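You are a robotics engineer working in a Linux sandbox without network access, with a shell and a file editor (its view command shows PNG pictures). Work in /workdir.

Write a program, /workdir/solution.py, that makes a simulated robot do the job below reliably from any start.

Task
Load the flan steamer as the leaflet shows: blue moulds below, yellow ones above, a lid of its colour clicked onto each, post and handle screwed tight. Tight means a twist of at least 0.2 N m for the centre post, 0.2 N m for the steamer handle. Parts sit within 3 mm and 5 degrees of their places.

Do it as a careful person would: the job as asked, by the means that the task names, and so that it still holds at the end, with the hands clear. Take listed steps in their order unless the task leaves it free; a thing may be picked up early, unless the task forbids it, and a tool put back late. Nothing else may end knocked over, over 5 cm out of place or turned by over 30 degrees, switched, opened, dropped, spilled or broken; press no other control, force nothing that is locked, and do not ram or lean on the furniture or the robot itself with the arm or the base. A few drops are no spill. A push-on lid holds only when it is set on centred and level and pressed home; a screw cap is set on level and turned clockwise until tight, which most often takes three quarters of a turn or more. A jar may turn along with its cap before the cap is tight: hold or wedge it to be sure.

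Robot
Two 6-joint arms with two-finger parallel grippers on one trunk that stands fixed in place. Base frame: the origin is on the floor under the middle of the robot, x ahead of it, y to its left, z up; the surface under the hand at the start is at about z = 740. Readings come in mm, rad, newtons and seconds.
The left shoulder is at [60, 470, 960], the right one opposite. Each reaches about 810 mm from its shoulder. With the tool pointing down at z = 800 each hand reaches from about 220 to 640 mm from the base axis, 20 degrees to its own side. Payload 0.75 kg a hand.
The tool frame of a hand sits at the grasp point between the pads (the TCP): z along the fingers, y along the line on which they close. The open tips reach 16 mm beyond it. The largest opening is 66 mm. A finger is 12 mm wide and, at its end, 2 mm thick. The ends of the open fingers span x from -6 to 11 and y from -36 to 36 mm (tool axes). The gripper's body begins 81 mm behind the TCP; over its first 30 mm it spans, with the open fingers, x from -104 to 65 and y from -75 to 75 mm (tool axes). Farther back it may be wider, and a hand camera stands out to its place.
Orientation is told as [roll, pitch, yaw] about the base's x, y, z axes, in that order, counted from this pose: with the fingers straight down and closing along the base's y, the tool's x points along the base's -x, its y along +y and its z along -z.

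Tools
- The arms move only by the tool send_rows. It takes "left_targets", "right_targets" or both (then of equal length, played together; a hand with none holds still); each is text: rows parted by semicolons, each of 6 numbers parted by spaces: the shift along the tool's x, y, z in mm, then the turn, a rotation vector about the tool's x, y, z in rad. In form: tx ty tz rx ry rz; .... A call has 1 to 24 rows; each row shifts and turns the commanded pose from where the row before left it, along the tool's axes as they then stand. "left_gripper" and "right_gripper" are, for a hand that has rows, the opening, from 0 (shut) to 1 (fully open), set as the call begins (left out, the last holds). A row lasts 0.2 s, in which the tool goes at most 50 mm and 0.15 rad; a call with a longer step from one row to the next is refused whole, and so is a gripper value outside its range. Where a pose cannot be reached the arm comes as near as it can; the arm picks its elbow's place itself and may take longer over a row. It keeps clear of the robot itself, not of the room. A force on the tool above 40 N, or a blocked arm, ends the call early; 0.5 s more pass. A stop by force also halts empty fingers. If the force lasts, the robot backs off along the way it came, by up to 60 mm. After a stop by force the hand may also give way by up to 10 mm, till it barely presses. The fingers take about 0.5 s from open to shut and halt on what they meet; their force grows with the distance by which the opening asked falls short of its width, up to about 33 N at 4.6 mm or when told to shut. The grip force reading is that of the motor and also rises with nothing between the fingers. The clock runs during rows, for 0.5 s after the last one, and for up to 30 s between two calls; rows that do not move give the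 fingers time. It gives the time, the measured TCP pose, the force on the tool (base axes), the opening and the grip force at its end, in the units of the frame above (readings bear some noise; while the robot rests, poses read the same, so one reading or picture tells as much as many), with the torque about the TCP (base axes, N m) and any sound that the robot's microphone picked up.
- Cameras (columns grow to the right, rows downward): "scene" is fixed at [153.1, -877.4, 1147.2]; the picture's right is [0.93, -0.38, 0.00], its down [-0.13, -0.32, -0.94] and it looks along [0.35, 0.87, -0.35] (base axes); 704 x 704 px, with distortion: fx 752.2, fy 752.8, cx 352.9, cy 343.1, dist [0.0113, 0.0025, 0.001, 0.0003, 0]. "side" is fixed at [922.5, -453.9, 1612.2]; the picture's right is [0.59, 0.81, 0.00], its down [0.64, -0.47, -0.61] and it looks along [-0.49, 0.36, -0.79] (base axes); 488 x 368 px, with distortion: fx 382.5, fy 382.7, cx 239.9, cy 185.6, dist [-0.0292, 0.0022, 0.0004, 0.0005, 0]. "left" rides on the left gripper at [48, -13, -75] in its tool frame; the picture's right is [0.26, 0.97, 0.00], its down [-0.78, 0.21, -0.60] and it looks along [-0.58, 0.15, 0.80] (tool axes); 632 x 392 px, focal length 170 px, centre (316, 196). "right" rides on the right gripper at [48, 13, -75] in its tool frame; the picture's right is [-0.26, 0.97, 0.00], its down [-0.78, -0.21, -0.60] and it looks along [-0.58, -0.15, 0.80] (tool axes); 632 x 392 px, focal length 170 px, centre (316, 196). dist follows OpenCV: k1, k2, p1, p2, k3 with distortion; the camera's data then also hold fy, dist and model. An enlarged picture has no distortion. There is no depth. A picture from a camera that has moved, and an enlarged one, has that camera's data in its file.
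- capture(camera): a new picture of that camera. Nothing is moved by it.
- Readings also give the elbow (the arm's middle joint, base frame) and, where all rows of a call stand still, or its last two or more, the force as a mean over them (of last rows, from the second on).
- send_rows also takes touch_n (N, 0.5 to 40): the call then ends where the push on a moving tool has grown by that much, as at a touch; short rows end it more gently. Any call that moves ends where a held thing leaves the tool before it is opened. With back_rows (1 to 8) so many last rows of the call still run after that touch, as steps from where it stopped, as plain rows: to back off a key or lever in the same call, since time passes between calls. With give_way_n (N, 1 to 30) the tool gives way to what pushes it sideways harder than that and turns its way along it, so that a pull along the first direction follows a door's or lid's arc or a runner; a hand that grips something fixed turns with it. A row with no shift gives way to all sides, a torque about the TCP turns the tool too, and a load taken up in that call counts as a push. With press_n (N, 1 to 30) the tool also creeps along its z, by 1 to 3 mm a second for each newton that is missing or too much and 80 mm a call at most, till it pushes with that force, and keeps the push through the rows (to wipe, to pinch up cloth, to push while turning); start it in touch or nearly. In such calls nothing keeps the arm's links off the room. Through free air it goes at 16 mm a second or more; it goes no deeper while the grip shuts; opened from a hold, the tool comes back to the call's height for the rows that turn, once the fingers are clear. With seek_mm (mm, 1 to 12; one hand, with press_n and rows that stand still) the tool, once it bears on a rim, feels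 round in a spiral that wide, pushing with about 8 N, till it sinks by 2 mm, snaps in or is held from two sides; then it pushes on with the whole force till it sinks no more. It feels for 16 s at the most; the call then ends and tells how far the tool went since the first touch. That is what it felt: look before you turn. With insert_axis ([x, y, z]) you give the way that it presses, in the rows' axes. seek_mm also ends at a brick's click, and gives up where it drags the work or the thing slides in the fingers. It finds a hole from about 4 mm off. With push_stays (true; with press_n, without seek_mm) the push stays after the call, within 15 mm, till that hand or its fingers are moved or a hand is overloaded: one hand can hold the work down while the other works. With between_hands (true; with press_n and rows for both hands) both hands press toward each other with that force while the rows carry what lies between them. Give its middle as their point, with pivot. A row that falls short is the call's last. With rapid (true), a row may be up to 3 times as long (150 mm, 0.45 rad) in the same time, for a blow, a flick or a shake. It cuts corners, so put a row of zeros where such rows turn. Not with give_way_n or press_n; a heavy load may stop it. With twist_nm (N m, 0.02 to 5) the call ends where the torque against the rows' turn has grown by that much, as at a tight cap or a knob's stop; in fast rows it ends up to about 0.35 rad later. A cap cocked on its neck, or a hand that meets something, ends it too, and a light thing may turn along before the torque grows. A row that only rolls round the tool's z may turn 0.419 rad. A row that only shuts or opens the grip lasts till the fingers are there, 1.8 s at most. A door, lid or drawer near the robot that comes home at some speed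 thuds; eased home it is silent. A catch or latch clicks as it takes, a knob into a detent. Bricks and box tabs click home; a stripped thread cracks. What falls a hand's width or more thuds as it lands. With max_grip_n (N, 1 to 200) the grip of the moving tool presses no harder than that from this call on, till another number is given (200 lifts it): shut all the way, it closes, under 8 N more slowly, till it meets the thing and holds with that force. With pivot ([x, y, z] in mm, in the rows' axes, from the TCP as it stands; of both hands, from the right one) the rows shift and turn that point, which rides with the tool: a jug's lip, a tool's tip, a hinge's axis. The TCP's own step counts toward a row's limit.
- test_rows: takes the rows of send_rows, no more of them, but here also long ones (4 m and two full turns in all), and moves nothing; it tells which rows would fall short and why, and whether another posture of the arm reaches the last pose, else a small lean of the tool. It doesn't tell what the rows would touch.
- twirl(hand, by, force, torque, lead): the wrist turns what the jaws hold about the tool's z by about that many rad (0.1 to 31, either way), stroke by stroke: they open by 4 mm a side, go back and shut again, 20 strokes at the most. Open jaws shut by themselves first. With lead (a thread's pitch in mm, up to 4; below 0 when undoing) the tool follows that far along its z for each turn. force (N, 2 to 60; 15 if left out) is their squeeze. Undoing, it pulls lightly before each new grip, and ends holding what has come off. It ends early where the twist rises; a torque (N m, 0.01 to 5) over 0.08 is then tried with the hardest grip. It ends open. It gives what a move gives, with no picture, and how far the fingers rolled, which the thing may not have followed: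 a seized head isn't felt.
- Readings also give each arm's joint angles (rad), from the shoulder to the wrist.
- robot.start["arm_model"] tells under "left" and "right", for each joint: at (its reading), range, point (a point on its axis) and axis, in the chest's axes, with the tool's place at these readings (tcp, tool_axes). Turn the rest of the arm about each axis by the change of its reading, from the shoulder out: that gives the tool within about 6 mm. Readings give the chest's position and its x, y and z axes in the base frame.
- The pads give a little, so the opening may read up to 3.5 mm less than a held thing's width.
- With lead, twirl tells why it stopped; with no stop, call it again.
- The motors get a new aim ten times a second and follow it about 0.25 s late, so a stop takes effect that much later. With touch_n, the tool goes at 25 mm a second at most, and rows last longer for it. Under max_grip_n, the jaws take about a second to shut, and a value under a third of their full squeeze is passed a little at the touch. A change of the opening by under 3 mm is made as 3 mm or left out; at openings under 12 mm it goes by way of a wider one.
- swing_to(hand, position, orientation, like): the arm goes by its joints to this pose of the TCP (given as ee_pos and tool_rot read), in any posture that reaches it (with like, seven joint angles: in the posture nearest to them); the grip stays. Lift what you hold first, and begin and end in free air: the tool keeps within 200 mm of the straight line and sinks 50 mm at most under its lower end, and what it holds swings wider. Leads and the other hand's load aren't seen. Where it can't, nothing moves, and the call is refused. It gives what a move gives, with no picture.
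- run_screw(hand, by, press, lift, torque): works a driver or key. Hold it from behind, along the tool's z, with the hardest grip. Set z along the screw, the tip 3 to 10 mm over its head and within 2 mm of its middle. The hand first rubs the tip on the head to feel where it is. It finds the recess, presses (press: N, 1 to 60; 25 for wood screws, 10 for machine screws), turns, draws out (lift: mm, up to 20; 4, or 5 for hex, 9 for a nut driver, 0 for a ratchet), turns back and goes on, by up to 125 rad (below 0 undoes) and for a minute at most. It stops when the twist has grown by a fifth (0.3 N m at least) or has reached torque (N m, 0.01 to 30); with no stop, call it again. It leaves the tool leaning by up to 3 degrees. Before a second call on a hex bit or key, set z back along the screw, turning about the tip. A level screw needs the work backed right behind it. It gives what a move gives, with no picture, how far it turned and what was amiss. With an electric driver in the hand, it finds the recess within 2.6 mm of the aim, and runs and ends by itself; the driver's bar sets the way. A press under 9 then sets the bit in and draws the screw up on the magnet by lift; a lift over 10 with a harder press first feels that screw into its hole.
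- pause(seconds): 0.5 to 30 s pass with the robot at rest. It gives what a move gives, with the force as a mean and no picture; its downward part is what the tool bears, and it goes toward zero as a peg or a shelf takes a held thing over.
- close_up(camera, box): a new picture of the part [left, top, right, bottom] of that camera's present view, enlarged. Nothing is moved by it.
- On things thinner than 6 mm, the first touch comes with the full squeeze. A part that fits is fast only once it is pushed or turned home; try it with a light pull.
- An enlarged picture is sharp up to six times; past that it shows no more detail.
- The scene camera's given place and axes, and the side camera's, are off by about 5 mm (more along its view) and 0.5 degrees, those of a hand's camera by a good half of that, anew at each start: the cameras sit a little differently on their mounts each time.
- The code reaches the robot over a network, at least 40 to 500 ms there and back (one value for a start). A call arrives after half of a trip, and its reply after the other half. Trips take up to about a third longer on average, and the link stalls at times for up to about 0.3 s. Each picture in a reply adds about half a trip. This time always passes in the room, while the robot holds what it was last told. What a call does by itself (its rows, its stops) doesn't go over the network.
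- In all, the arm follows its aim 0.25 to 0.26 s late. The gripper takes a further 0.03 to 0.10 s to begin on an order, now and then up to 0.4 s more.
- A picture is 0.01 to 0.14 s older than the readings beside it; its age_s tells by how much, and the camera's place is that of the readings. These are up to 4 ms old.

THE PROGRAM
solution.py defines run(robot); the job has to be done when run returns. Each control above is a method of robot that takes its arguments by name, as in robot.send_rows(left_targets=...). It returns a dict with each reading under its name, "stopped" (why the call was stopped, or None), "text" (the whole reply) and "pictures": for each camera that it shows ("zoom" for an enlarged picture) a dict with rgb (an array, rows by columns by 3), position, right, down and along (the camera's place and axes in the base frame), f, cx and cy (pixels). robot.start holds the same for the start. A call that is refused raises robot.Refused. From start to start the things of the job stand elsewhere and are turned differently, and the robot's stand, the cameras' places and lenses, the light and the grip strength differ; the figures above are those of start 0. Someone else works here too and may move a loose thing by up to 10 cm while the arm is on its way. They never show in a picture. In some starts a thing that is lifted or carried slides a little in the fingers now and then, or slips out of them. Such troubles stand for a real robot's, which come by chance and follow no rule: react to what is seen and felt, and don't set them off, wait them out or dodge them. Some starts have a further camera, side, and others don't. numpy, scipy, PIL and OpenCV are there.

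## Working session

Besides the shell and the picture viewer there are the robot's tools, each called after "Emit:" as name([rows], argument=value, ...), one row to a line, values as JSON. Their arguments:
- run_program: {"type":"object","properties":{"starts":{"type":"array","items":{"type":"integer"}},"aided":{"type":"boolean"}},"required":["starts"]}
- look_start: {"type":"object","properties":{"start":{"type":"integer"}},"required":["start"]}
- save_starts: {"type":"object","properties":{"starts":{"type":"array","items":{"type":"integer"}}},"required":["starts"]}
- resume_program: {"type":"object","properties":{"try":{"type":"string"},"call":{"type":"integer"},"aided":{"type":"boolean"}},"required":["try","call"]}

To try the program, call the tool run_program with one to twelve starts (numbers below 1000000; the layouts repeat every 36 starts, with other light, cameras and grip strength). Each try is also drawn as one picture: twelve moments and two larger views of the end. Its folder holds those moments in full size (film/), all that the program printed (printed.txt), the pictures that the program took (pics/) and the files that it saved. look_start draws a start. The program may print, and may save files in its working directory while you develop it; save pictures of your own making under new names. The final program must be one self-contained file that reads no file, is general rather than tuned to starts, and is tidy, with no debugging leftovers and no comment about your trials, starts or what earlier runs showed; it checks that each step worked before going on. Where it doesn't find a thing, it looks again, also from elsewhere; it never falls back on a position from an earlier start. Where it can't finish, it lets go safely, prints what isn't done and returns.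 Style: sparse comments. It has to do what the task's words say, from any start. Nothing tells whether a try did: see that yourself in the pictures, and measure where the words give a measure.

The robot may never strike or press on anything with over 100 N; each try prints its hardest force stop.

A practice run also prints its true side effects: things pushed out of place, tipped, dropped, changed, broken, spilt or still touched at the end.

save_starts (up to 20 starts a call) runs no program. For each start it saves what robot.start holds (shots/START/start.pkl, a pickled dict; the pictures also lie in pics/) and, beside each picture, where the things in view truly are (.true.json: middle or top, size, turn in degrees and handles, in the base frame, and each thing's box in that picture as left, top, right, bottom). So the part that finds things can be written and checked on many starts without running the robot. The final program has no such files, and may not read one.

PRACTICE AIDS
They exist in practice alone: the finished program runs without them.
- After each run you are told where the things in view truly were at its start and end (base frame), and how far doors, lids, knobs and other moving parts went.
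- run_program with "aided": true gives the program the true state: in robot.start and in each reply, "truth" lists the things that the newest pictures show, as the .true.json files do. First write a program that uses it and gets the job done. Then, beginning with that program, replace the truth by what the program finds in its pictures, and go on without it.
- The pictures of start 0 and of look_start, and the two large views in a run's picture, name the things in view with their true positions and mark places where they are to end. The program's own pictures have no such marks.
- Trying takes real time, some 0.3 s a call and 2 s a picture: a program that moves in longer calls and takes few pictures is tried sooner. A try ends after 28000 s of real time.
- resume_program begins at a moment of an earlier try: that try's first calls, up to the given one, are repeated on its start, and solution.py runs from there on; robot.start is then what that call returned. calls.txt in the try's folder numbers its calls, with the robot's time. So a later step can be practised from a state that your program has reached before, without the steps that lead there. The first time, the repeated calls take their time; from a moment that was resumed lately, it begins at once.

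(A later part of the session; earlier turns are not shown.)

View /workdir/dev/m1.png

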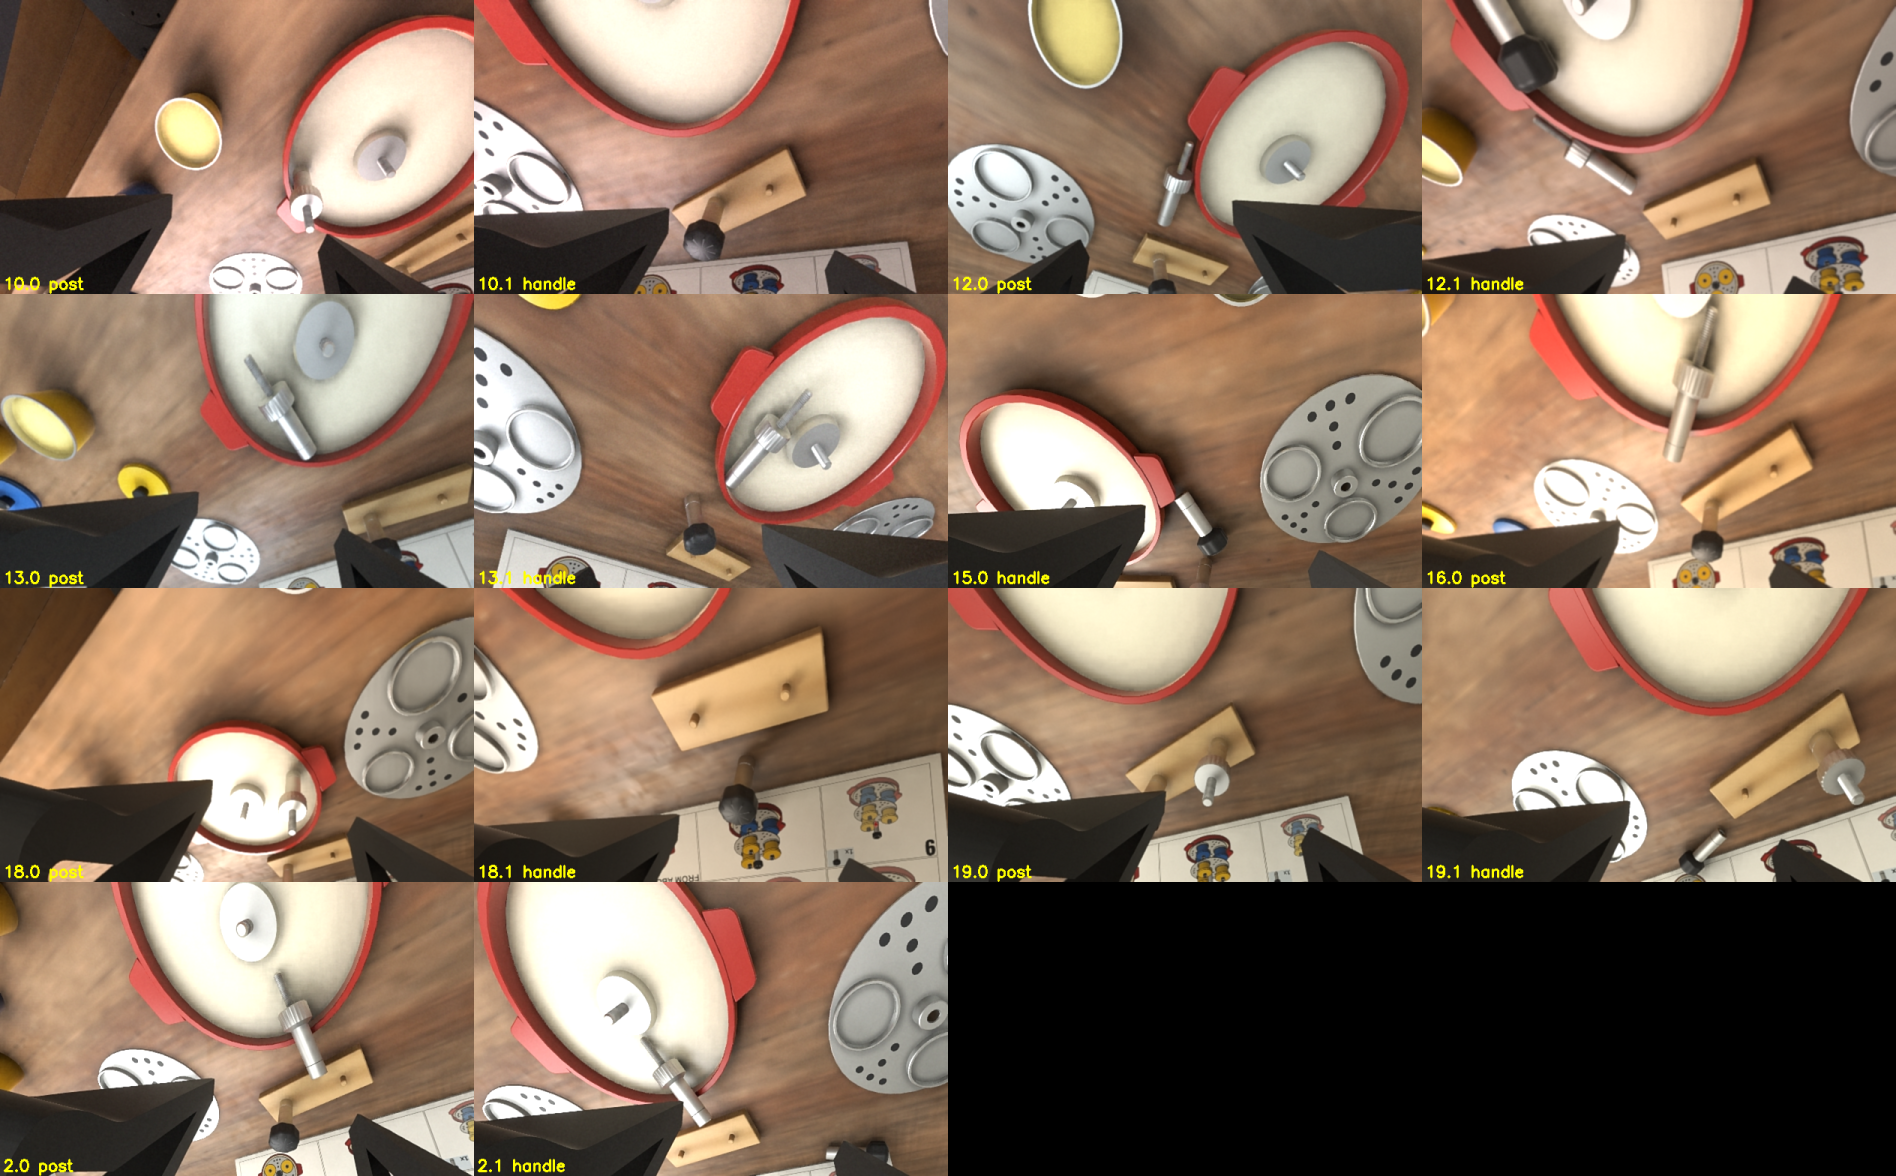

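View /workdir/dev/m2.png

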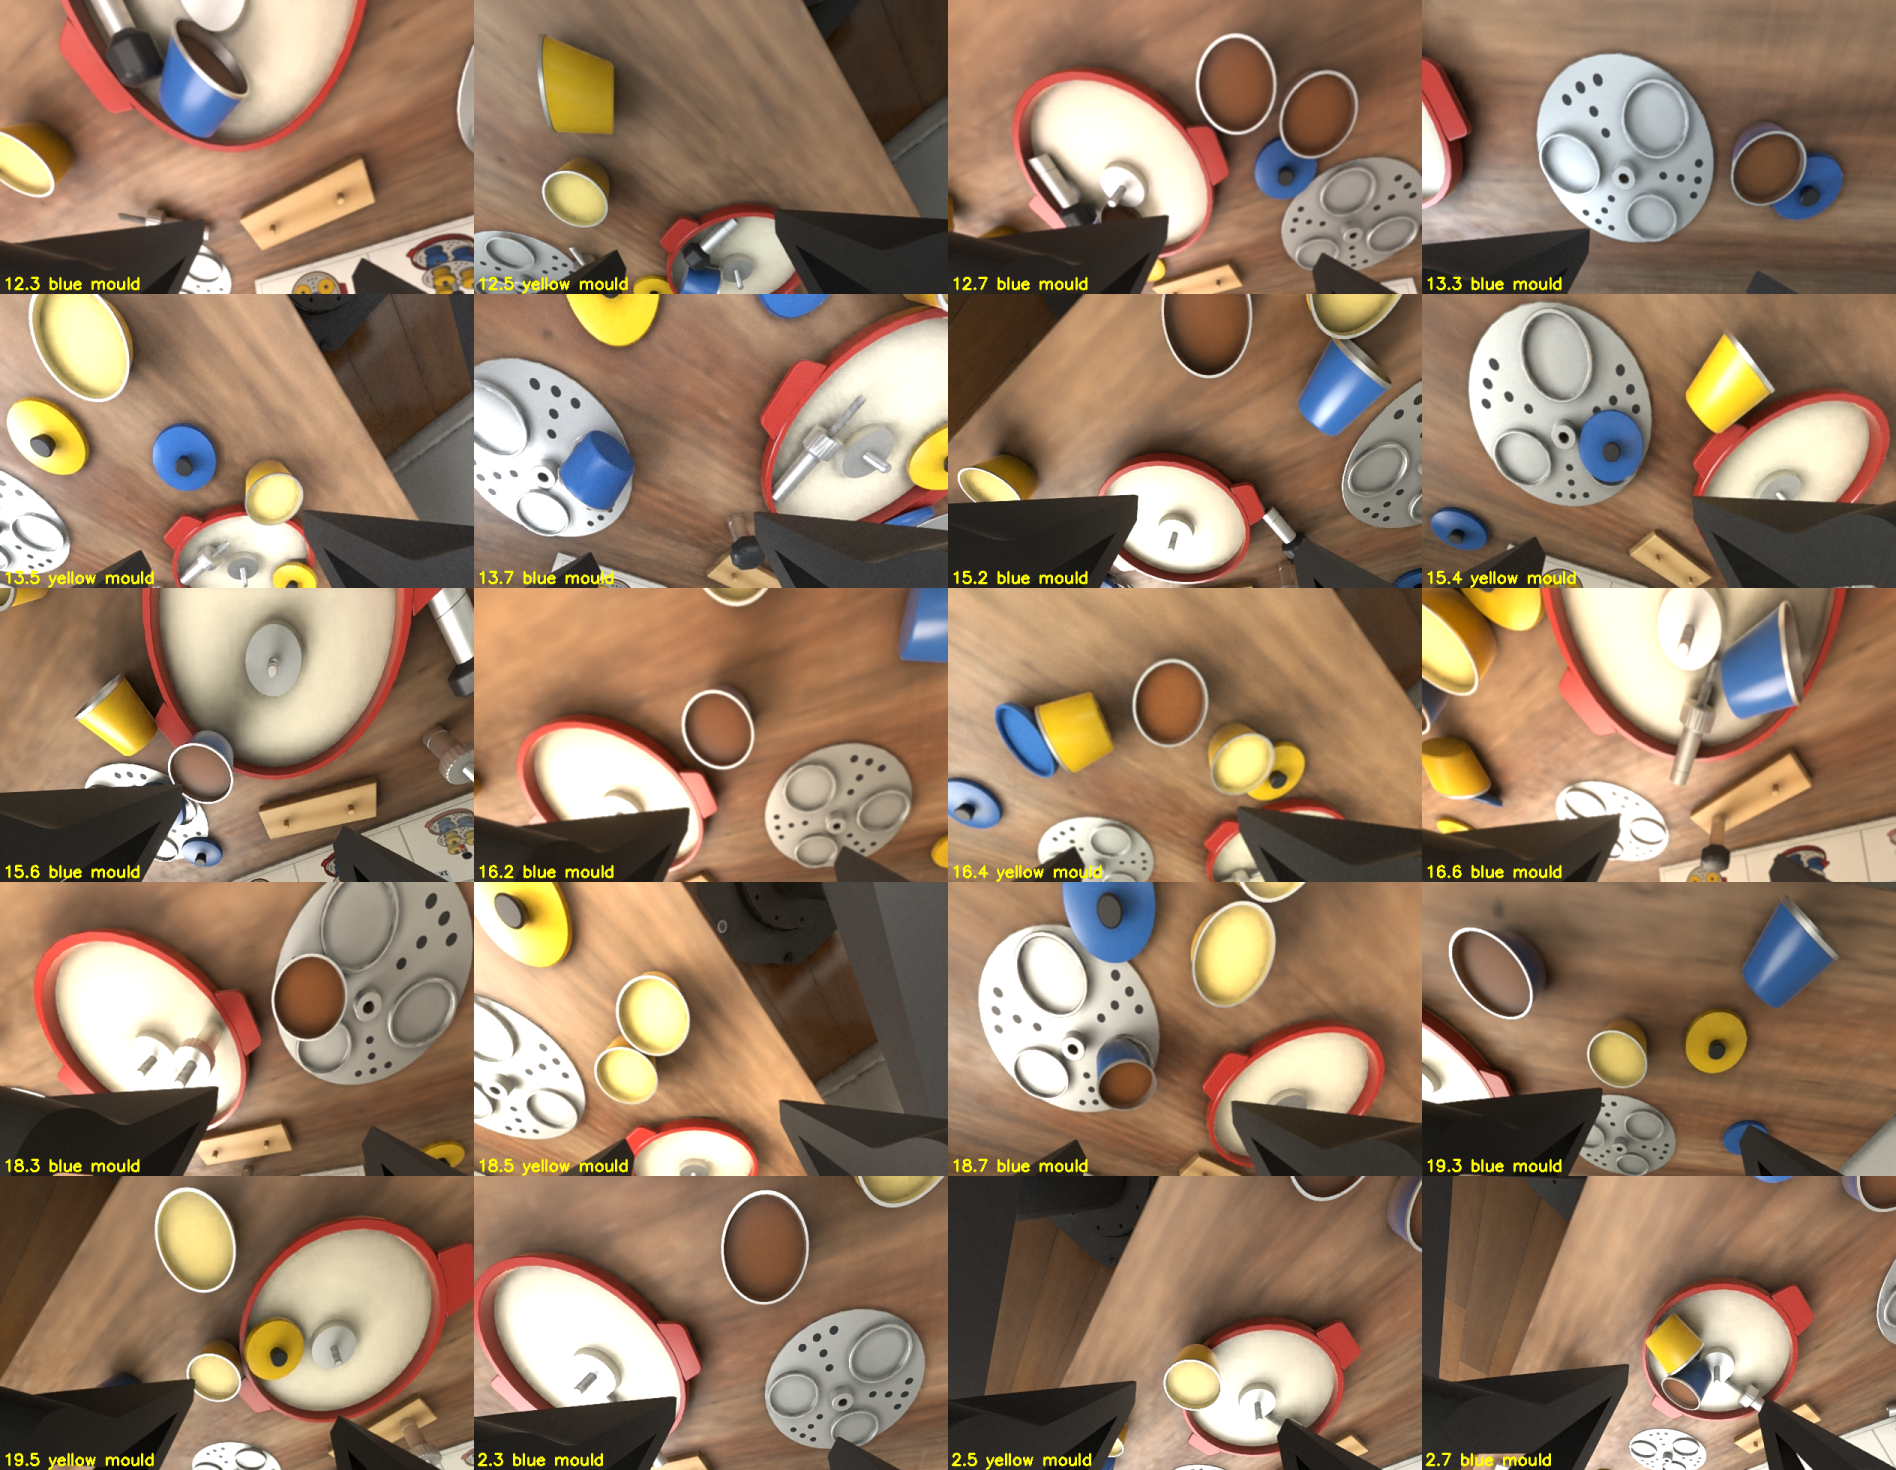

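```bash
cd /workdir/dev; ls; wc -l p1_vision.py p2_arm.py p3_task.py p4_job.py; cat build.py; cat full.py
```

```text
an3.py
an3b.pkl
an3b.py
an4.py
b1.py
b2.py
base0.py
build.py
bundle.py
d_.py
dbg.py
dropper.py
dry.py
e.py
e1.py
e2.py
e3.py
e4.py
e5.py
ed.py
f1.py
f2.py
full.py
g1.py
g2.py
g3.py
geo1.py
geo2.py
geo3.py
geo4.py
geo5.py
geo5b.py
hb.py
hd.py
hooks.py
k1.py
kin.py
layouts.py
lg.sh
m.png
m1.png
m2.png
mont.py
ms.py
old_p3.py
p1_vision.py
p2_arm.py
p3_task.py
p3_v1.py
p4_job.py
play.py
plot.py
rackposes.pkl
rc.py
rf.py
rr.py
s1.py
t1.py
t2.py
t3.py
t4.py
t5.py
t6.py
x1.py
x2.py
x3.py
x4.py
x5.py
x6.py
x7.py
x8.py
x9.py
xlib.py
  411 p1_vision.py
  318 p2_arm.py
  443 p3_task.py
  550 p4_job.py
 1722 total
import sys,re
final='final' in sys.argv; extra=[a for a in sys.argv[1:] if a.endswith('.py')]
rd=lambda f:open('/workdir/dev/'+f).read()
s=rd('p1_vision.py')+rd('p2_arm.py')+rd('p3_task.py')+rd('p4_job.py')
if final: s=''.join(l for l in s.splitlines(True) if not l.rstrip().endswith('#D'))
else: s+='\n\n'+rd('dbg.py')+rd('hooks.py')+''.join('\n\n'+rd(e) for e in extra)
for a in sys.argv[1:]:
    if a.endswith('.pkl'):
        import base64,zlib; s+='\nSTATE = %r\n'%base64.b64encode(zlib.compress(open(a,'rb').read()))
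compile(s,'solution.py','exec'); open('/workdir/solution.py','w').write(s); print(len(s.splitlines()),'lines')
def compare(job, reply):
    T = reply.get('truth', [])
    for t in job.things:
        c = apply(t.pose, [0, 0, t.shape.height / 2]); u = min(T, key=lambda u: apart(u['centre'], c)) if T else None
        log('THING', t.kind.name, t.at, 'yaw %.1f' % (yaw_of(t.pose) / DEG), *((u['name'], c - u['centre']) if u and apart(u['centre'], c) < 45 else ()))
_log, TROUBLES = log, []
def log(*a, **k):
    _log(*a, **k)
    if a[0] == "TROUBLE":
        TROUBLES.append(str(a[1])[:28])
        if TROUBLES[-6:].count(TROUBLES[-1]) >= 4 and "slipped" not in TROUBLES[-1] + str(a[1]): raise SystemExit
_mark = mark
def mark(job, name):
    if name == "finding the parts": compare(job, job.robot.start)
    log("TRUTH", *["%s(%.1f %.1f %.1f y%.1f t%.1f)" % (t["name"].split()[-1], t["centre"][0], t["centre"][1], t["foot_top_z"][0], t["yaw"], t["tilt"]) for t in job.robot.seen if apart(t["centre"], job.pan.at) < 100])
    _mark(job, name)
    if "STOP" in globals() and STOP(job): raise SystemExit
def run(robot):
    job = restore(robot) if "STATE" in globals() else Job(Counted(robot))
    try:
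        undone = job.work()
    except SystemExit:
        return print("stopped")
    job.withdraw()
    r = snap(job.robot, "end", job.pan.at + [0, 0, 100], 260)
    print(f"Not done: {undone}" if undone else "The steamer is loaded.", "t", job.left.reply["time"], "calls", job.robot.calls)
```

```bash
cd /workdir/dev; cat p1_vision.py
```

```text
"""Loads the flan steamer: racks, moulds, lids, centre post and handle. Lengths in mm, angles in rad."""
from itertools import chain

import cv2
import numpy as np
from numpy.linalg import inv

UP = np.array([0.0, 0.0, 1.0])
TABLE = 740.0
DEG = np.pi / 180


# ---------------------------------------------------------------- geometry

def rot(vector):
    return cv2.Rodrigues(np.asarray(vector, float))[0]


def rotvec(R):
    skew = np.array([R[2, 1] - R[1, 2], R[0, 2] - R[2, 0], R[1, 0] - R[0, 1]]) / 2
    sine, cosine = np.linalg.norm(skew), (np.trace(R) - 1) / 2
    if sine < 1e-6:
        return skew if cosine > 0 else cv2.Rodrigues(np.ascontiguousarray(R))[0].ravel()
    return skew / sine * np.arctan2(sine, cosine)


def frame(position=(0, 0, 0), R=np.eye(3)):
    T = np.eye(4)
    T[:3, :3], T[:3, 3] = R, position
    return T


def upright(position, yaw=0.0):
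    return frame(position, rot([0, 0, yaw]))


def apply(T, points):
    return np.asarray(points, float) @ T[:3, :3].T + T[:3, 3]


def nudged(T, step):
    return frame(T[:3, 3] + step[:3], rot(step[3:]) @ T[:3, :3])


def difference(A, B):
    return np.r_[A[:3, 3] - B[:3, 3], rotvec(A[:3, :3] @ B[:3, :3].T)]


def raised(T, height):
    return frame(T[:3, 3] + height * UP, T[:3, :3])


def orthonormal(M):
    u, _, v = np.linalg.svd(np.asarray(M, float))
    return u @ v


def polar(radius, angle, z=0.0):
    return np.array([radius * np.cos(angle), radius * np.sin(angle), z])


def wrap(angle, period=2 * np.pi):
    return (angle + period / 2) % period - period / 2


def yaw_of(T):
    return np.arctan2(T[1, 0] - T[0, 1], T[0, 0] + T[1, 1])


def lean_of(T):
    return np.arccos(np.clip(T[2, 2], -1, 1))


def apart(a, b):
    return float(np.hypot(a[0] - b[0], a[1] - b[1]))


# ---------------------------------------------------------------- shapes of the parts

# Look of each material: log(R/G), log(B/G), and darkness.
LOOKS = {"table": (0.33, -0.30, 0), "blue": (-0.62, 0.55, 0), "yellow": (0.22, -1.35, 0), "red": (0.95, -0.1, 0),
         "cream": (0.07, -0.12, 0), "steel": (0.04, -0.05, 0), "dark": (0.03, -0.03, -1.1),
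         "cocoa": (0.32, -0.28, 0), "custard": (0.11, -0.45, 0), "mirror": (0.2, -0.2, 0)}
MATERIALS = list(LOOKS)
LOOK = np.array(list(LOOKS.values()))
MIRROR = MATERIALS.index("mirror")


class Shape:
    """Turned solids; a profile lists r, z, material, r, z, material, ..., r, z. `slack`: how far they are from round."""

    def __init__(self, *profiles, slack=0.4):
        faces, self.slack = [], slack
        for centre, p in profiles:
            faces += [(*centre[:2], p[i], p[i + 1], p[i + 3], p[i + 4], MATERIALS.index(p[i + 2]))
                      for i in range(0, len(p) - 2, 3)]
        self.faces = np.array(faces, float)
        circles = np.unique(np.r_[self.faces[:, [0, 1, 2, 3]], self.faces[:, [0, 1, 4, 5]]], axis=0)
        self.circles = circles[circles[:, 2] > 0]
        self.radius = (np.hypot(self.circles[:, 0], self.circles[:, 1]) + self.circles[:, 2]).max()
        self.height = self.faces[:, [3, 5]].max()
        self.outline = np.array([polar(r, a, z) for x, y, r, z in self.circles if x == y == 0
                                 for a in np.linspace(0, 2 * np.pi, 24 if r > 40 else 12, endpoint=False)])

    def cast(self, eye, rays):
        """Distance to the first face that each ray meets, and its material."""
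        cx, cy, r0, z0, r1, z1, material = self.faces.T
        dx, dy, dz = rays.T[:, :, None]
        ox, oy, flat = eye[0] - cx, eye[1] - cy, z0 == z1
        slope = (r1 - r0) / np.where(flat, 1, z1 - z0)
        re = r0 + slope * (eye[2] - z0)
        with np.errstate(all="ignore"):
            a = dx * dx + dy * dy - (slope * dz) ** 2
            b = ox * dx + oy * dy - re * slope * dz
            root = np.sqrt(b * b - a * (ox * ox + oy * oy - re * re))
            t = (z0 - eye[2]) / dz
            r = np.hypot(ox + t * dx, oy + t * dy)
            best = np.where(flat & (t > 0) & ((r - r0) * (r - r1) <= 0), t, np.inf)
            for t in ((-b - root) / a, (-b + root) / a):
                z = eye[2] + t * dz
                best = np.where(~flat & (t > 0) & ((z - z0) * (z - z1) <= 0) & (t < best), t, best)
        return best.min(1), material[best.argmin(1)].astype(int)

    def contours(self, eye, spacing):
        """Points and tangents on all circles and on the outlines of all cones."""
        points, tangents = [], []
        for cx, cy, r, z in self.circles:
            a = np.linspace(0, 2 * np.pi, int(np.clip(2 * np.pi * r / spacing, 10, 130)), endpoint=False)
            points.append(np.c_[cx + r * np.cos(a), cy + r * np.sin(a), np.full(len(a), z)])
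            tangents.append(np.c_[-np.sin(a), np.cos(a), 0 * a])
        for cx, cy, r0, z0, r1, z1, _ in self.faces:
            if z1 - z0 < 2 * spacing:
                continue
            cosine = (r0 + (r1 - r0) / (z1 - z0) * (eye[2] - z0)) / max(apart(eye, (cx, cy)), 1e-6)
            if abs(cosine) < 1:
                for a in np.arctan2(eye[1] - cy, eye[0] - cx) + np.arccos(cosine) * np.array([-1, 1]):
                    low, high = polar(r0, a, z0) + [cx, cy, 0], polar(r1, a, z1) + [cx, cy, 0]
                    n = int((z1 - z0) / spacing)
                    points.append(low + (np.arange(n)[:, None] + 0.5) / n * (high - low))
                    tangents.append(np.tile((high - low) / np.linalg.norm(high - low), (n, 1)))
        return np.concatenate(points), np.concatenate(tangents)


AXIS = (0, 0)
RING_RADIUS, PLATE, HUB = 52.0, 3.0, 20.0
BOSS, POST_HEAD, STUD, MOULD_HEIGHT = 18.0, 68.0, 31.0, 45.0
RINGS = [polar(RING_RADIUS, a * DEG, PLATE) for a in (0, 120, 240)]
HOLES = [polar(r, (a + b) * DEG, PLATE) for a in (60, 180, 300)
         for r, b in ((35, 0), (52, 0), (69, 0), (69, 13), (69, -13))]
PAN = Shape((AXIS, (88, 0, "red", 97, 6, "red", 97, 23, "red", 96, 24, "red", 91.7, 24, "red", 91, 6, "cream",
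                    24, 6, "mirror", 22, BOSS, "steel", 4, BOSS, "mirror", 4, 47.8, "mirror", 3, 49, "steel", 0, 49)))
RACK = Shape((AXIS, (82, 0.8, "mirror", 82, PLATE, "steel", 11, PLATE, "steel", 11, HUB, "steel", 0, HUB)),
             *[(c, (27.5, PLATE, "steel", 27.5, 9, "steel", 24.8, 9, "steel", 24.3, PLATE)) for c in RINGS],
             *[(c, (3.9, PLATE + 0.05, "dark", 0, PLATE + 0.05)) for c in HOLES])
MOULDS = {colour: Shape((AXIS, (0, 0, colour, 21, 0, colour, 22.6, 2, colour, 27.6, 42.4, "mirror", 28, 42.4, "mirror",
                                28, MOULD_HEIGHT, "steel", 26.4, MOULD_HEIGHT, filling, 25.5, 36, filling, 0, 36)))
          for colour, filling in (("blue", "cocoa"), ("yellow", "custard"))}
LIDS = {colour: Shape((AXIS, (0, 0, colour, 31.3, 0, colour, 31.3, 5.8, colour, 30.4, 8.6, colour, 7, 10.5, "dark",
                              8.5, 22.5, "dark", 6.6, 24.9, "dark", 0, 24.9))) for colour in ("blue", "yellow")}
POST = Shape((AXIS, (9, 0, "mirror", 9, 52, "mirror", 14.7, 52, "mirror", 14.7, 67, "steel", 14.2, POST_HEAD, "steel",
                     4, POST_HEAD, "mirror", 4, 98, "mirror", 3, 99, "steel", 0, 99)))
HANDLE = Shape((AXIS, (9, 0, "mirror", 9, 49.5, "dark", 9.5, 49.5, "dark", 17.7, 56.3, "dark", 17.7, 70, "dark",
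                       12.4, 75, "dark", 0, 76)), slack=0.9)
STAND = Shape(*[((x, 0), (30, 0, "table", 30, 14, "table", 4, 14, "mirror", 4, 28, "steel", 0, 28)) for x in (0, 81)])


# ---------------------------------------------------------------- pictures

WORK_AREA = np.array([[255, -520], [820, 760]])
HUES = {"red": lambda red, blue, light: (red + blue > 0.25) & (red > 0.4),
        "blue": lambda red, blue, light: red - blue < -0.02,
        "yellow": lambda red, blue, light: red + blue < -0.17,
        "grey": lambda red, blue, light: (np.abs(red - blue - 0.15) < 0.17) & (light > -0.45),
        "dark": lambda red, blue, light: (np.abs(red - blue - 0.25) < 0.3) & (light < -0.45),
        "wood": lambda red, blue, light: np.hypot(red - 0.33, blue + 0.3) < 0.17,
        "pine": lambda red, blue, light: (red + blue < -0.05) & (red - blue > 0.45) & (light > 0)}


class View:
    """One picture with its camera's pose; `hidden` are convex clouds of points that block it."""

    def __init__(self, picture, pose, hidden=()):
        self.pose, self.f = pose, picture["f"]
        self.centre = np.array([picture["cx"], picture["cy"]])
        self.rgb = cv2.GaussianBlur(np.asarray(picture["rgb"], np.float32), (0, 0), 0.6)
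        log = np.log(cv2.GaussianBlur(self.rgb, (0, 0), 0.6) + 12)
        self.look = np.dstack([log[..., 0] - log[..., 1], log[..., 2] - log[..., 1], log.max(2)])
        self.size, self.plain = np.array(self.rgb.shape[1::-1]), None
        self.free = np.ones(self.rgb.shape[:2], np.uint8)
        for cloud in hidden:
            cv2.fillConvexPoly(self.free, cv2.convexHull(self.project(cloud).astype(np.int32)), 0)
        self.free = cv2.erode(self.free, np.ones((9, 9), np.uint8), borderValue=0)

    def project(self, points):
        local = apply(inv(self.pose), points)
        return local[:, :2] / np.maximum(local[:, 2:], 3) * self.f + self.centre

    def rays(self, uv):
        rays = np.c_[(uv - self.centre) / self.f, np.ones(len(uv))] @ self.pose[:3, :3].T
        return rays / np.linalg.norm(rays, axis=1)[:, None]

    def sees(self, points):
        uv = np.clip(self.project(points), 0, self.size - 1).round().astype(int)
        return (self.free[uv[:, 1], uv[:, 0]] > 0) & (apply(inv(self.pose), points)[:, 2] > 15)

    def scale(self, point):
        """Pixels per mm at a point."""
        return self.f / np.linalg.norm(point - self.pose[:3, 3])

    def sample(self, image, points):
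        uv = np.clip(self.project(points), 0, self.size - 1).round().astype(int)
        return image[uv[:, 1], uv[:, 0]] * self.sees(points)

    def tinted(self, hue):
        """Which pixels have this hue, with the table's wood as the measure of light and colour cast."""
        if self.plain is None:
            points = np.c_[np.mgrid[280:680:8, -440:640:8].reshape(2, -1).T, np.full(50 * 135, TABLE)]
            uv = self.project(points[self.sees(points)]).round().astype(int)
            wood = self.look[uv[:, 1], uv[:, 0]]
            wood = wood[np.abs(wood[:, :2] - LOOK[0, :2]).max(1) < 0.2]
            cast = np.median(wood, axis=0) - LOOK[0] if len(wood) > 20 else [0, 0, np.median(self.look[..., 2])]
            self.plain = np.moveaxis(self.look - cast, 2, 0)
        return HUES[hue](*self.plain)

    def blobs(self, hue, radii, height, known):
        """Middles of rings or discs of the hue at this height, other than the known clouds; best first."""
        mask = self.tinted(hue).astype(np.float32)
        for cloud in known:
            if self.sees(cloud).any():
                cv2.fillConvexPoly(mask, cv2.convexHull(self.project(cloud).astype(np.int32)), 0)
        (x0, y0), (x1, y1) = WORK_AREA + [[-120], [120]]
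        cells = np.mgrid[x0:x1:3, y0:y1:3]
        points = np.c_[cells.reshape(2, -1).T, np.full(cells[0].size, height)]
        plan = self.sample(mask, points).reshape(cells[0].shape).astype(np.float32)
        r = np.hypot(*np.mgrid[-135:136:3, -135:136:3])
        inside, outside = (r >= radii[0]) & (r <= radii[1]), (r > radii[1] + 8) & (r < radii[1] + 30)
        score = cv2.GaussianBlur(cv2.filter2D(plan, -1, inside / inside.sum() - outside / outside.sum()), (0, 0), 2)
        peaks = (score >= cv2.dilate(score, np.ones((int(radii[1] / 1.5) | 1,) * 2, np.uint8))) & (score > 0.08)
        points = points[peaks.ravel()][np.argsort(-score[peaks])]
        return points[((points[:, :2] > WORK_AREA[0]) & (points[:, :2] < WORK_AREA[1])).all(1)]

    def cast(self, uv, bodies):
        rays = self.rays(uv)
        depth, material = np.full(len(uv), np.inf), np.zeros(len(uv), int)
        for shape, pose in bodies:
            eye, local = apply(inv(pose), self.pose[:3, 3]), rays @ pose[:3, :3]
            miss = np.linalg.norm(np.cross(local, [0, 0, shape.height / 2] - eye), axis=1)
            near = np.flatnonzero(miss < np.hypot(shape.radius, shape.height / 2))
            if len(near):
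                d, m = shape.cast(eye, local[near])
                material[near] = np.where(d < depth[near], m, material[near])
                depth[near] = np.minimum(d, depth[near])
        return depth, material

    def edges(self, bodies, others=()):
        """The bodies' visible edges: points, normals in the picture, and the change of look across them."""
        points, tangents, eye = [], [], self.pose[:3, 3]
        for shape, pose in bodies:
            p, t = shape.contours(apply(inv(pose), eye), max(4 / self.scale(pose[:3, 3]), 1.2))
            points.append(apply(pose, p))
            tangents.append(t @ pose[:3, :3].T)
        points, tangents = np.concatenate(points), np.concatenate(tangents)
        seen = self.sees(points)
        points, tangents = points[seen], tangents[seen]
        uv = self.project(points)
        normals = (self.project(points + 0.1 * tangents) - uv)[:, ::-1] * [1, -1]
        normals /= np.linalg.norm(normals, axis=1)[:, None] + 1e-9
        depth, material = self.cast(np.r_[uv + 0.35 * normals, uv - 0.35 * normals], [*bodies, *others])
        depth, (outer, inner) = depth.reshape(2, -1), material.reshape(2, -1)
        change = LOOK[outer] - LOOK[inner]
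        faint = np.linalg.norm(change, axis=1) < 0.3
        change[faint] = 0
        keep = (np.abs(depth.min(0) - np.linalg.norm(points - eye, axis=1)) < 2 + 4 / self.scale(bodies[0][1][:3, 3]))
        keep &= (outer != inner) & (~faint | (outer == MIRROR) | (inner == MIRROR))
        return points[keep], normals[keep], change[keep]

    def across(self, image, uv, normals, offsets):
        at = (uv[:, None] + normals[:, None] * offsets[..., None]).astype(np.float32)
        return cv2.remap(image, at[..., 0], at[..., 1], cv2.INTER_LINEAR, borderMode=cv2.BORDER_REPLICATE)

    def responses(self, uv, normals, change, reach):
        """How well the picture matches each edge at whole pixels from -reach to reach; 1 is as expected."""
        look = self.across(self.look, uv, normals, np.arange(-reach - 1.5, reach + 2))
        step = look[:, 3:] - look[:, :-3]
        strength = (change ** 2).sum(1)[:, None]
        signed = np.einsum("ntc,nc->nt", step, change) / np.maximum(strength, 1e-6)
        plain = np.linalg.norm(step, axis=2)
        return np.where(strength > 0, signed + 0.5 * np.tanh(plain / 0.5) * (signed > -0.1), np.tanh(plain / 0.4))

    def match(self, uv, normals, change, reach):
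        """Offset of the best match along each normal, nan where there is none."""
        response = self.responses(uv, normals, change, reach + 1)
        mid, t = response[:, 1:-1], np.arange(-reach, reach + 1)
        peak = (mid >= response[:, :-2]) & (mid >= response[:, 2:]) & (mid > 0.25)
        score = peak * np.sqrt(np.clip(mid, 0, 1.5)) * np.exp(-(t / reach) ** 2)
        offsets = t[score.argmax(1)][:, None] + np.arange(-2, 2.1, 0.5)
        slope = (np.diff(self.across(self.rgb, uv, normals, offsets), axis=1) ** 2).sum(2) + 1e-3
        found = (slope * (offsets[:, 1:] - 0.25)).sum(1) / slope.sum(1)
        return np.where(peak.any(1), found, np.nan)

    def jacobian(self, points, normals, centre):
        """Pixels along each normal per shift, and per turn about the centre."""
        local = apply(inv(self.pose), points)
        slope = np.c_[normals, -(normals * local[:, :2]).sum(1) / local[:, 2]] * (self.f / local[:, 2:])
        slope = slope @ self.pose[:3, :3].T
        return np.c_[slope, np.cross(points - centre, slope)]


class Fit:
    """Where a rigid group of bodies really stands in a view, starting from a guess of its pose.

    `spread` is how far the guess may be off (mm across, mm up, rad of lean, rad of yaw); `search` widens the
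    first step by so many mm, `search_yaw` by so many rad."""

    def __init__(self, view, pose, parts, others=(), spread=(5, 3, 0.03, 0.03), search=0.0, search_yaw=0.0):
        self.view, self.pose, self.parts, self.others = view, pose, parts, others
        self.share, self.count, self.information = 0.0, 0, np.zeros((6, 6))
        self.prior = np.diag(1 / np.array(spread, float)[[0, 0, 1, 2, 2, 3]] ** 2)
        if search:
            self.search(search, search_yaw)
        if search > 15 or search_yaw:
            self.search(5, min(search_yaw, 0.05))
        guess = self.pose
        for reaches in ((7, 5, 4), (2.5, 1.5), (1.0, 0.6, 0.6))[search <= 15:]:
            self.refine(guess, reaches)

    def edges(self):
        return self.view.edges([(shape, self.pose @ place) for shape, place in self.parts], self.others)

    def search(self, span, turn):
        points, normals, change = self.edges()
        if len(points) < 12:
            return
        some = np.unique(np.linspace(0, len(points) - 1, 260).astype(int))
        points, normals, change = points[some], normals[some], change[some]
        view, centre = self.view, self.pose[:3, 3]
        step = max(span / 16, 1.2 / view.scale(centre), 0.7)
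        ticks = np.arange(-round(span / step), round(span / step) + 1) * step
        shifts = np.array([(x, y, 0) for x in ticks for y in ticks if np.hypot(x, y) <= span + step / 2])
        width = max(1.5, 0.75 * step * view.scale(centre))
        look = cv2.GaussianBlur(view.look, (0, 0), width / 2) if width > 1.6 else view.look
        strength, best = (change ** 2).sum(1), (-np.inf, None)
        for yaw in np.linspace(-turn, turn, 2 * int(np.ceil(turn / 0.035)) + 1):
            R = rot(self.pose[:3, 2] * yaw)
            moved = ((points - centre) @ R.T + centre + shifts[:, None]).reshape(-1, 3)
            uv = view.project(moved).reshape(len(shifts), -1, 2)
            a, b = (cv2.remap(look, (uv + s * width * normals).astype(np.float32), None, cv2.INTER_LINEAR,
                              borderMode=cv2.BORDER_REPLICATE) for s in (1, -1))
            signed = np.clip(np.einsum("snc,nc->sn", a - b, change) / np.maximum(strength, 1e-6), -0.3, 0.8)
            score = np.where(strength > 0, signed, np.minimum(np.linalg.norm(a - b, axis=2), 0.3))
            score = (score * view.sees(moved).reshape(len(shifts), -1)).sum(1)
            if score.max() > best[0]:
                best = score.max(), frame(centre + shifts[score.argmax()], R @ self.pose[:3, :3])
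        self.pose = best[1]

    def refine(self, guess, reaches):
        points, normals, change = self.edges()
        self.share, self.count = 0.0, len(points)
        if self.count < 12:
            return
        view, local = self.view, apply(inv(self.pose), points)
        scale = view.scale(points.mean(0))
        weight = np.where(change.any(1), 1, 0.4) * min(1, 40 / self.count) / 0.35 ** 2
        slack = max(1.5, self.parts[0][0].slack * scale)
        for reach in reaches:
            reach = int(np.clip(np.ceil(reach * scale), np.ceil(slack), 14))
            uv = view.project(apply(self.pose, local))
            offsets = view.match(uv, normals, change, reach)
            found = ~np.isnan(offsets)
            targets = uv + np.nan_to_num(offsets)[:, None] * normals
            for softness in np.maximum(reach / np.array([2, 3, 5]), 0.7 * slack):
                points = apply(self.pose, local)
                error = ((targets - view.project(points)) * normals).sum(1)
                J = view.jacobian(points, normals, self.pose[:3, 3])
                w = weight * found / (1 + (error / softness) ** 2) ** 2
                self.information = J.T * w @ J
                step = np.linalg.solve(self.information + self.prior,
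                                       J.T @ (w * error) - self.prior @ difference(self.pose, guess))
                self.pose = nudged(self.pose, step)
        self.share = float(np.average(found & (np.abs(error) < slack), weights=weight))

    def mismatch(self):
        """The area in which blue or yellow is seen where it shouldn't be, or wood in its place, over the bodies' own."""
        view, bodies = self.view, [(shape, self.pose @ place) for shape, place in self.parts]
        uv = view.project(np.concatenate([apply(pose, shape.outline) for shape, pose in bodies]))
        pad = 0.15 * np.ptp(uv, axis=0)
        uv = np.array(np.meshgrid(*np.linspace(uv.min(0) - pad, uv.max(0) + pad, 26).T)).reshape(2, -1).T
        u, v = np.clip(uv, 0, view.size - 1).astype(int).T
        material, free = np.array(MATERIALS)[view.cast(uv, [*bodies, *self.others])[1]], view.free[v, u] > 0
        wrong = (view.tinted("blue")[v, u] & (material != "blue")
                 | view.tinted("yellow")[v, u] & ~np.isin(material, ["yellow", "custard"])
                 | view.tinted("wood")[v, u] & np.isin(material, ["blue", "yellow"]))
        return (wrong & free).sum() / max((np.isfinite(view.cast(uv, bodies)[0]) & free).sum(), 1)

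    def good(self, share=0.55, count=25):
        return self.share >= share and self.count >= count


def best_of(fits, enough):
    """The best of the fits, which are made one by one until one is good enough."""
    best = None
    for fit in fits:
        best = fit if best is None or fit.share > best.share else best
        if best.share > enough:
            break
    return best


def alone(shape):
    return [(shape, np.eye(4))]
```

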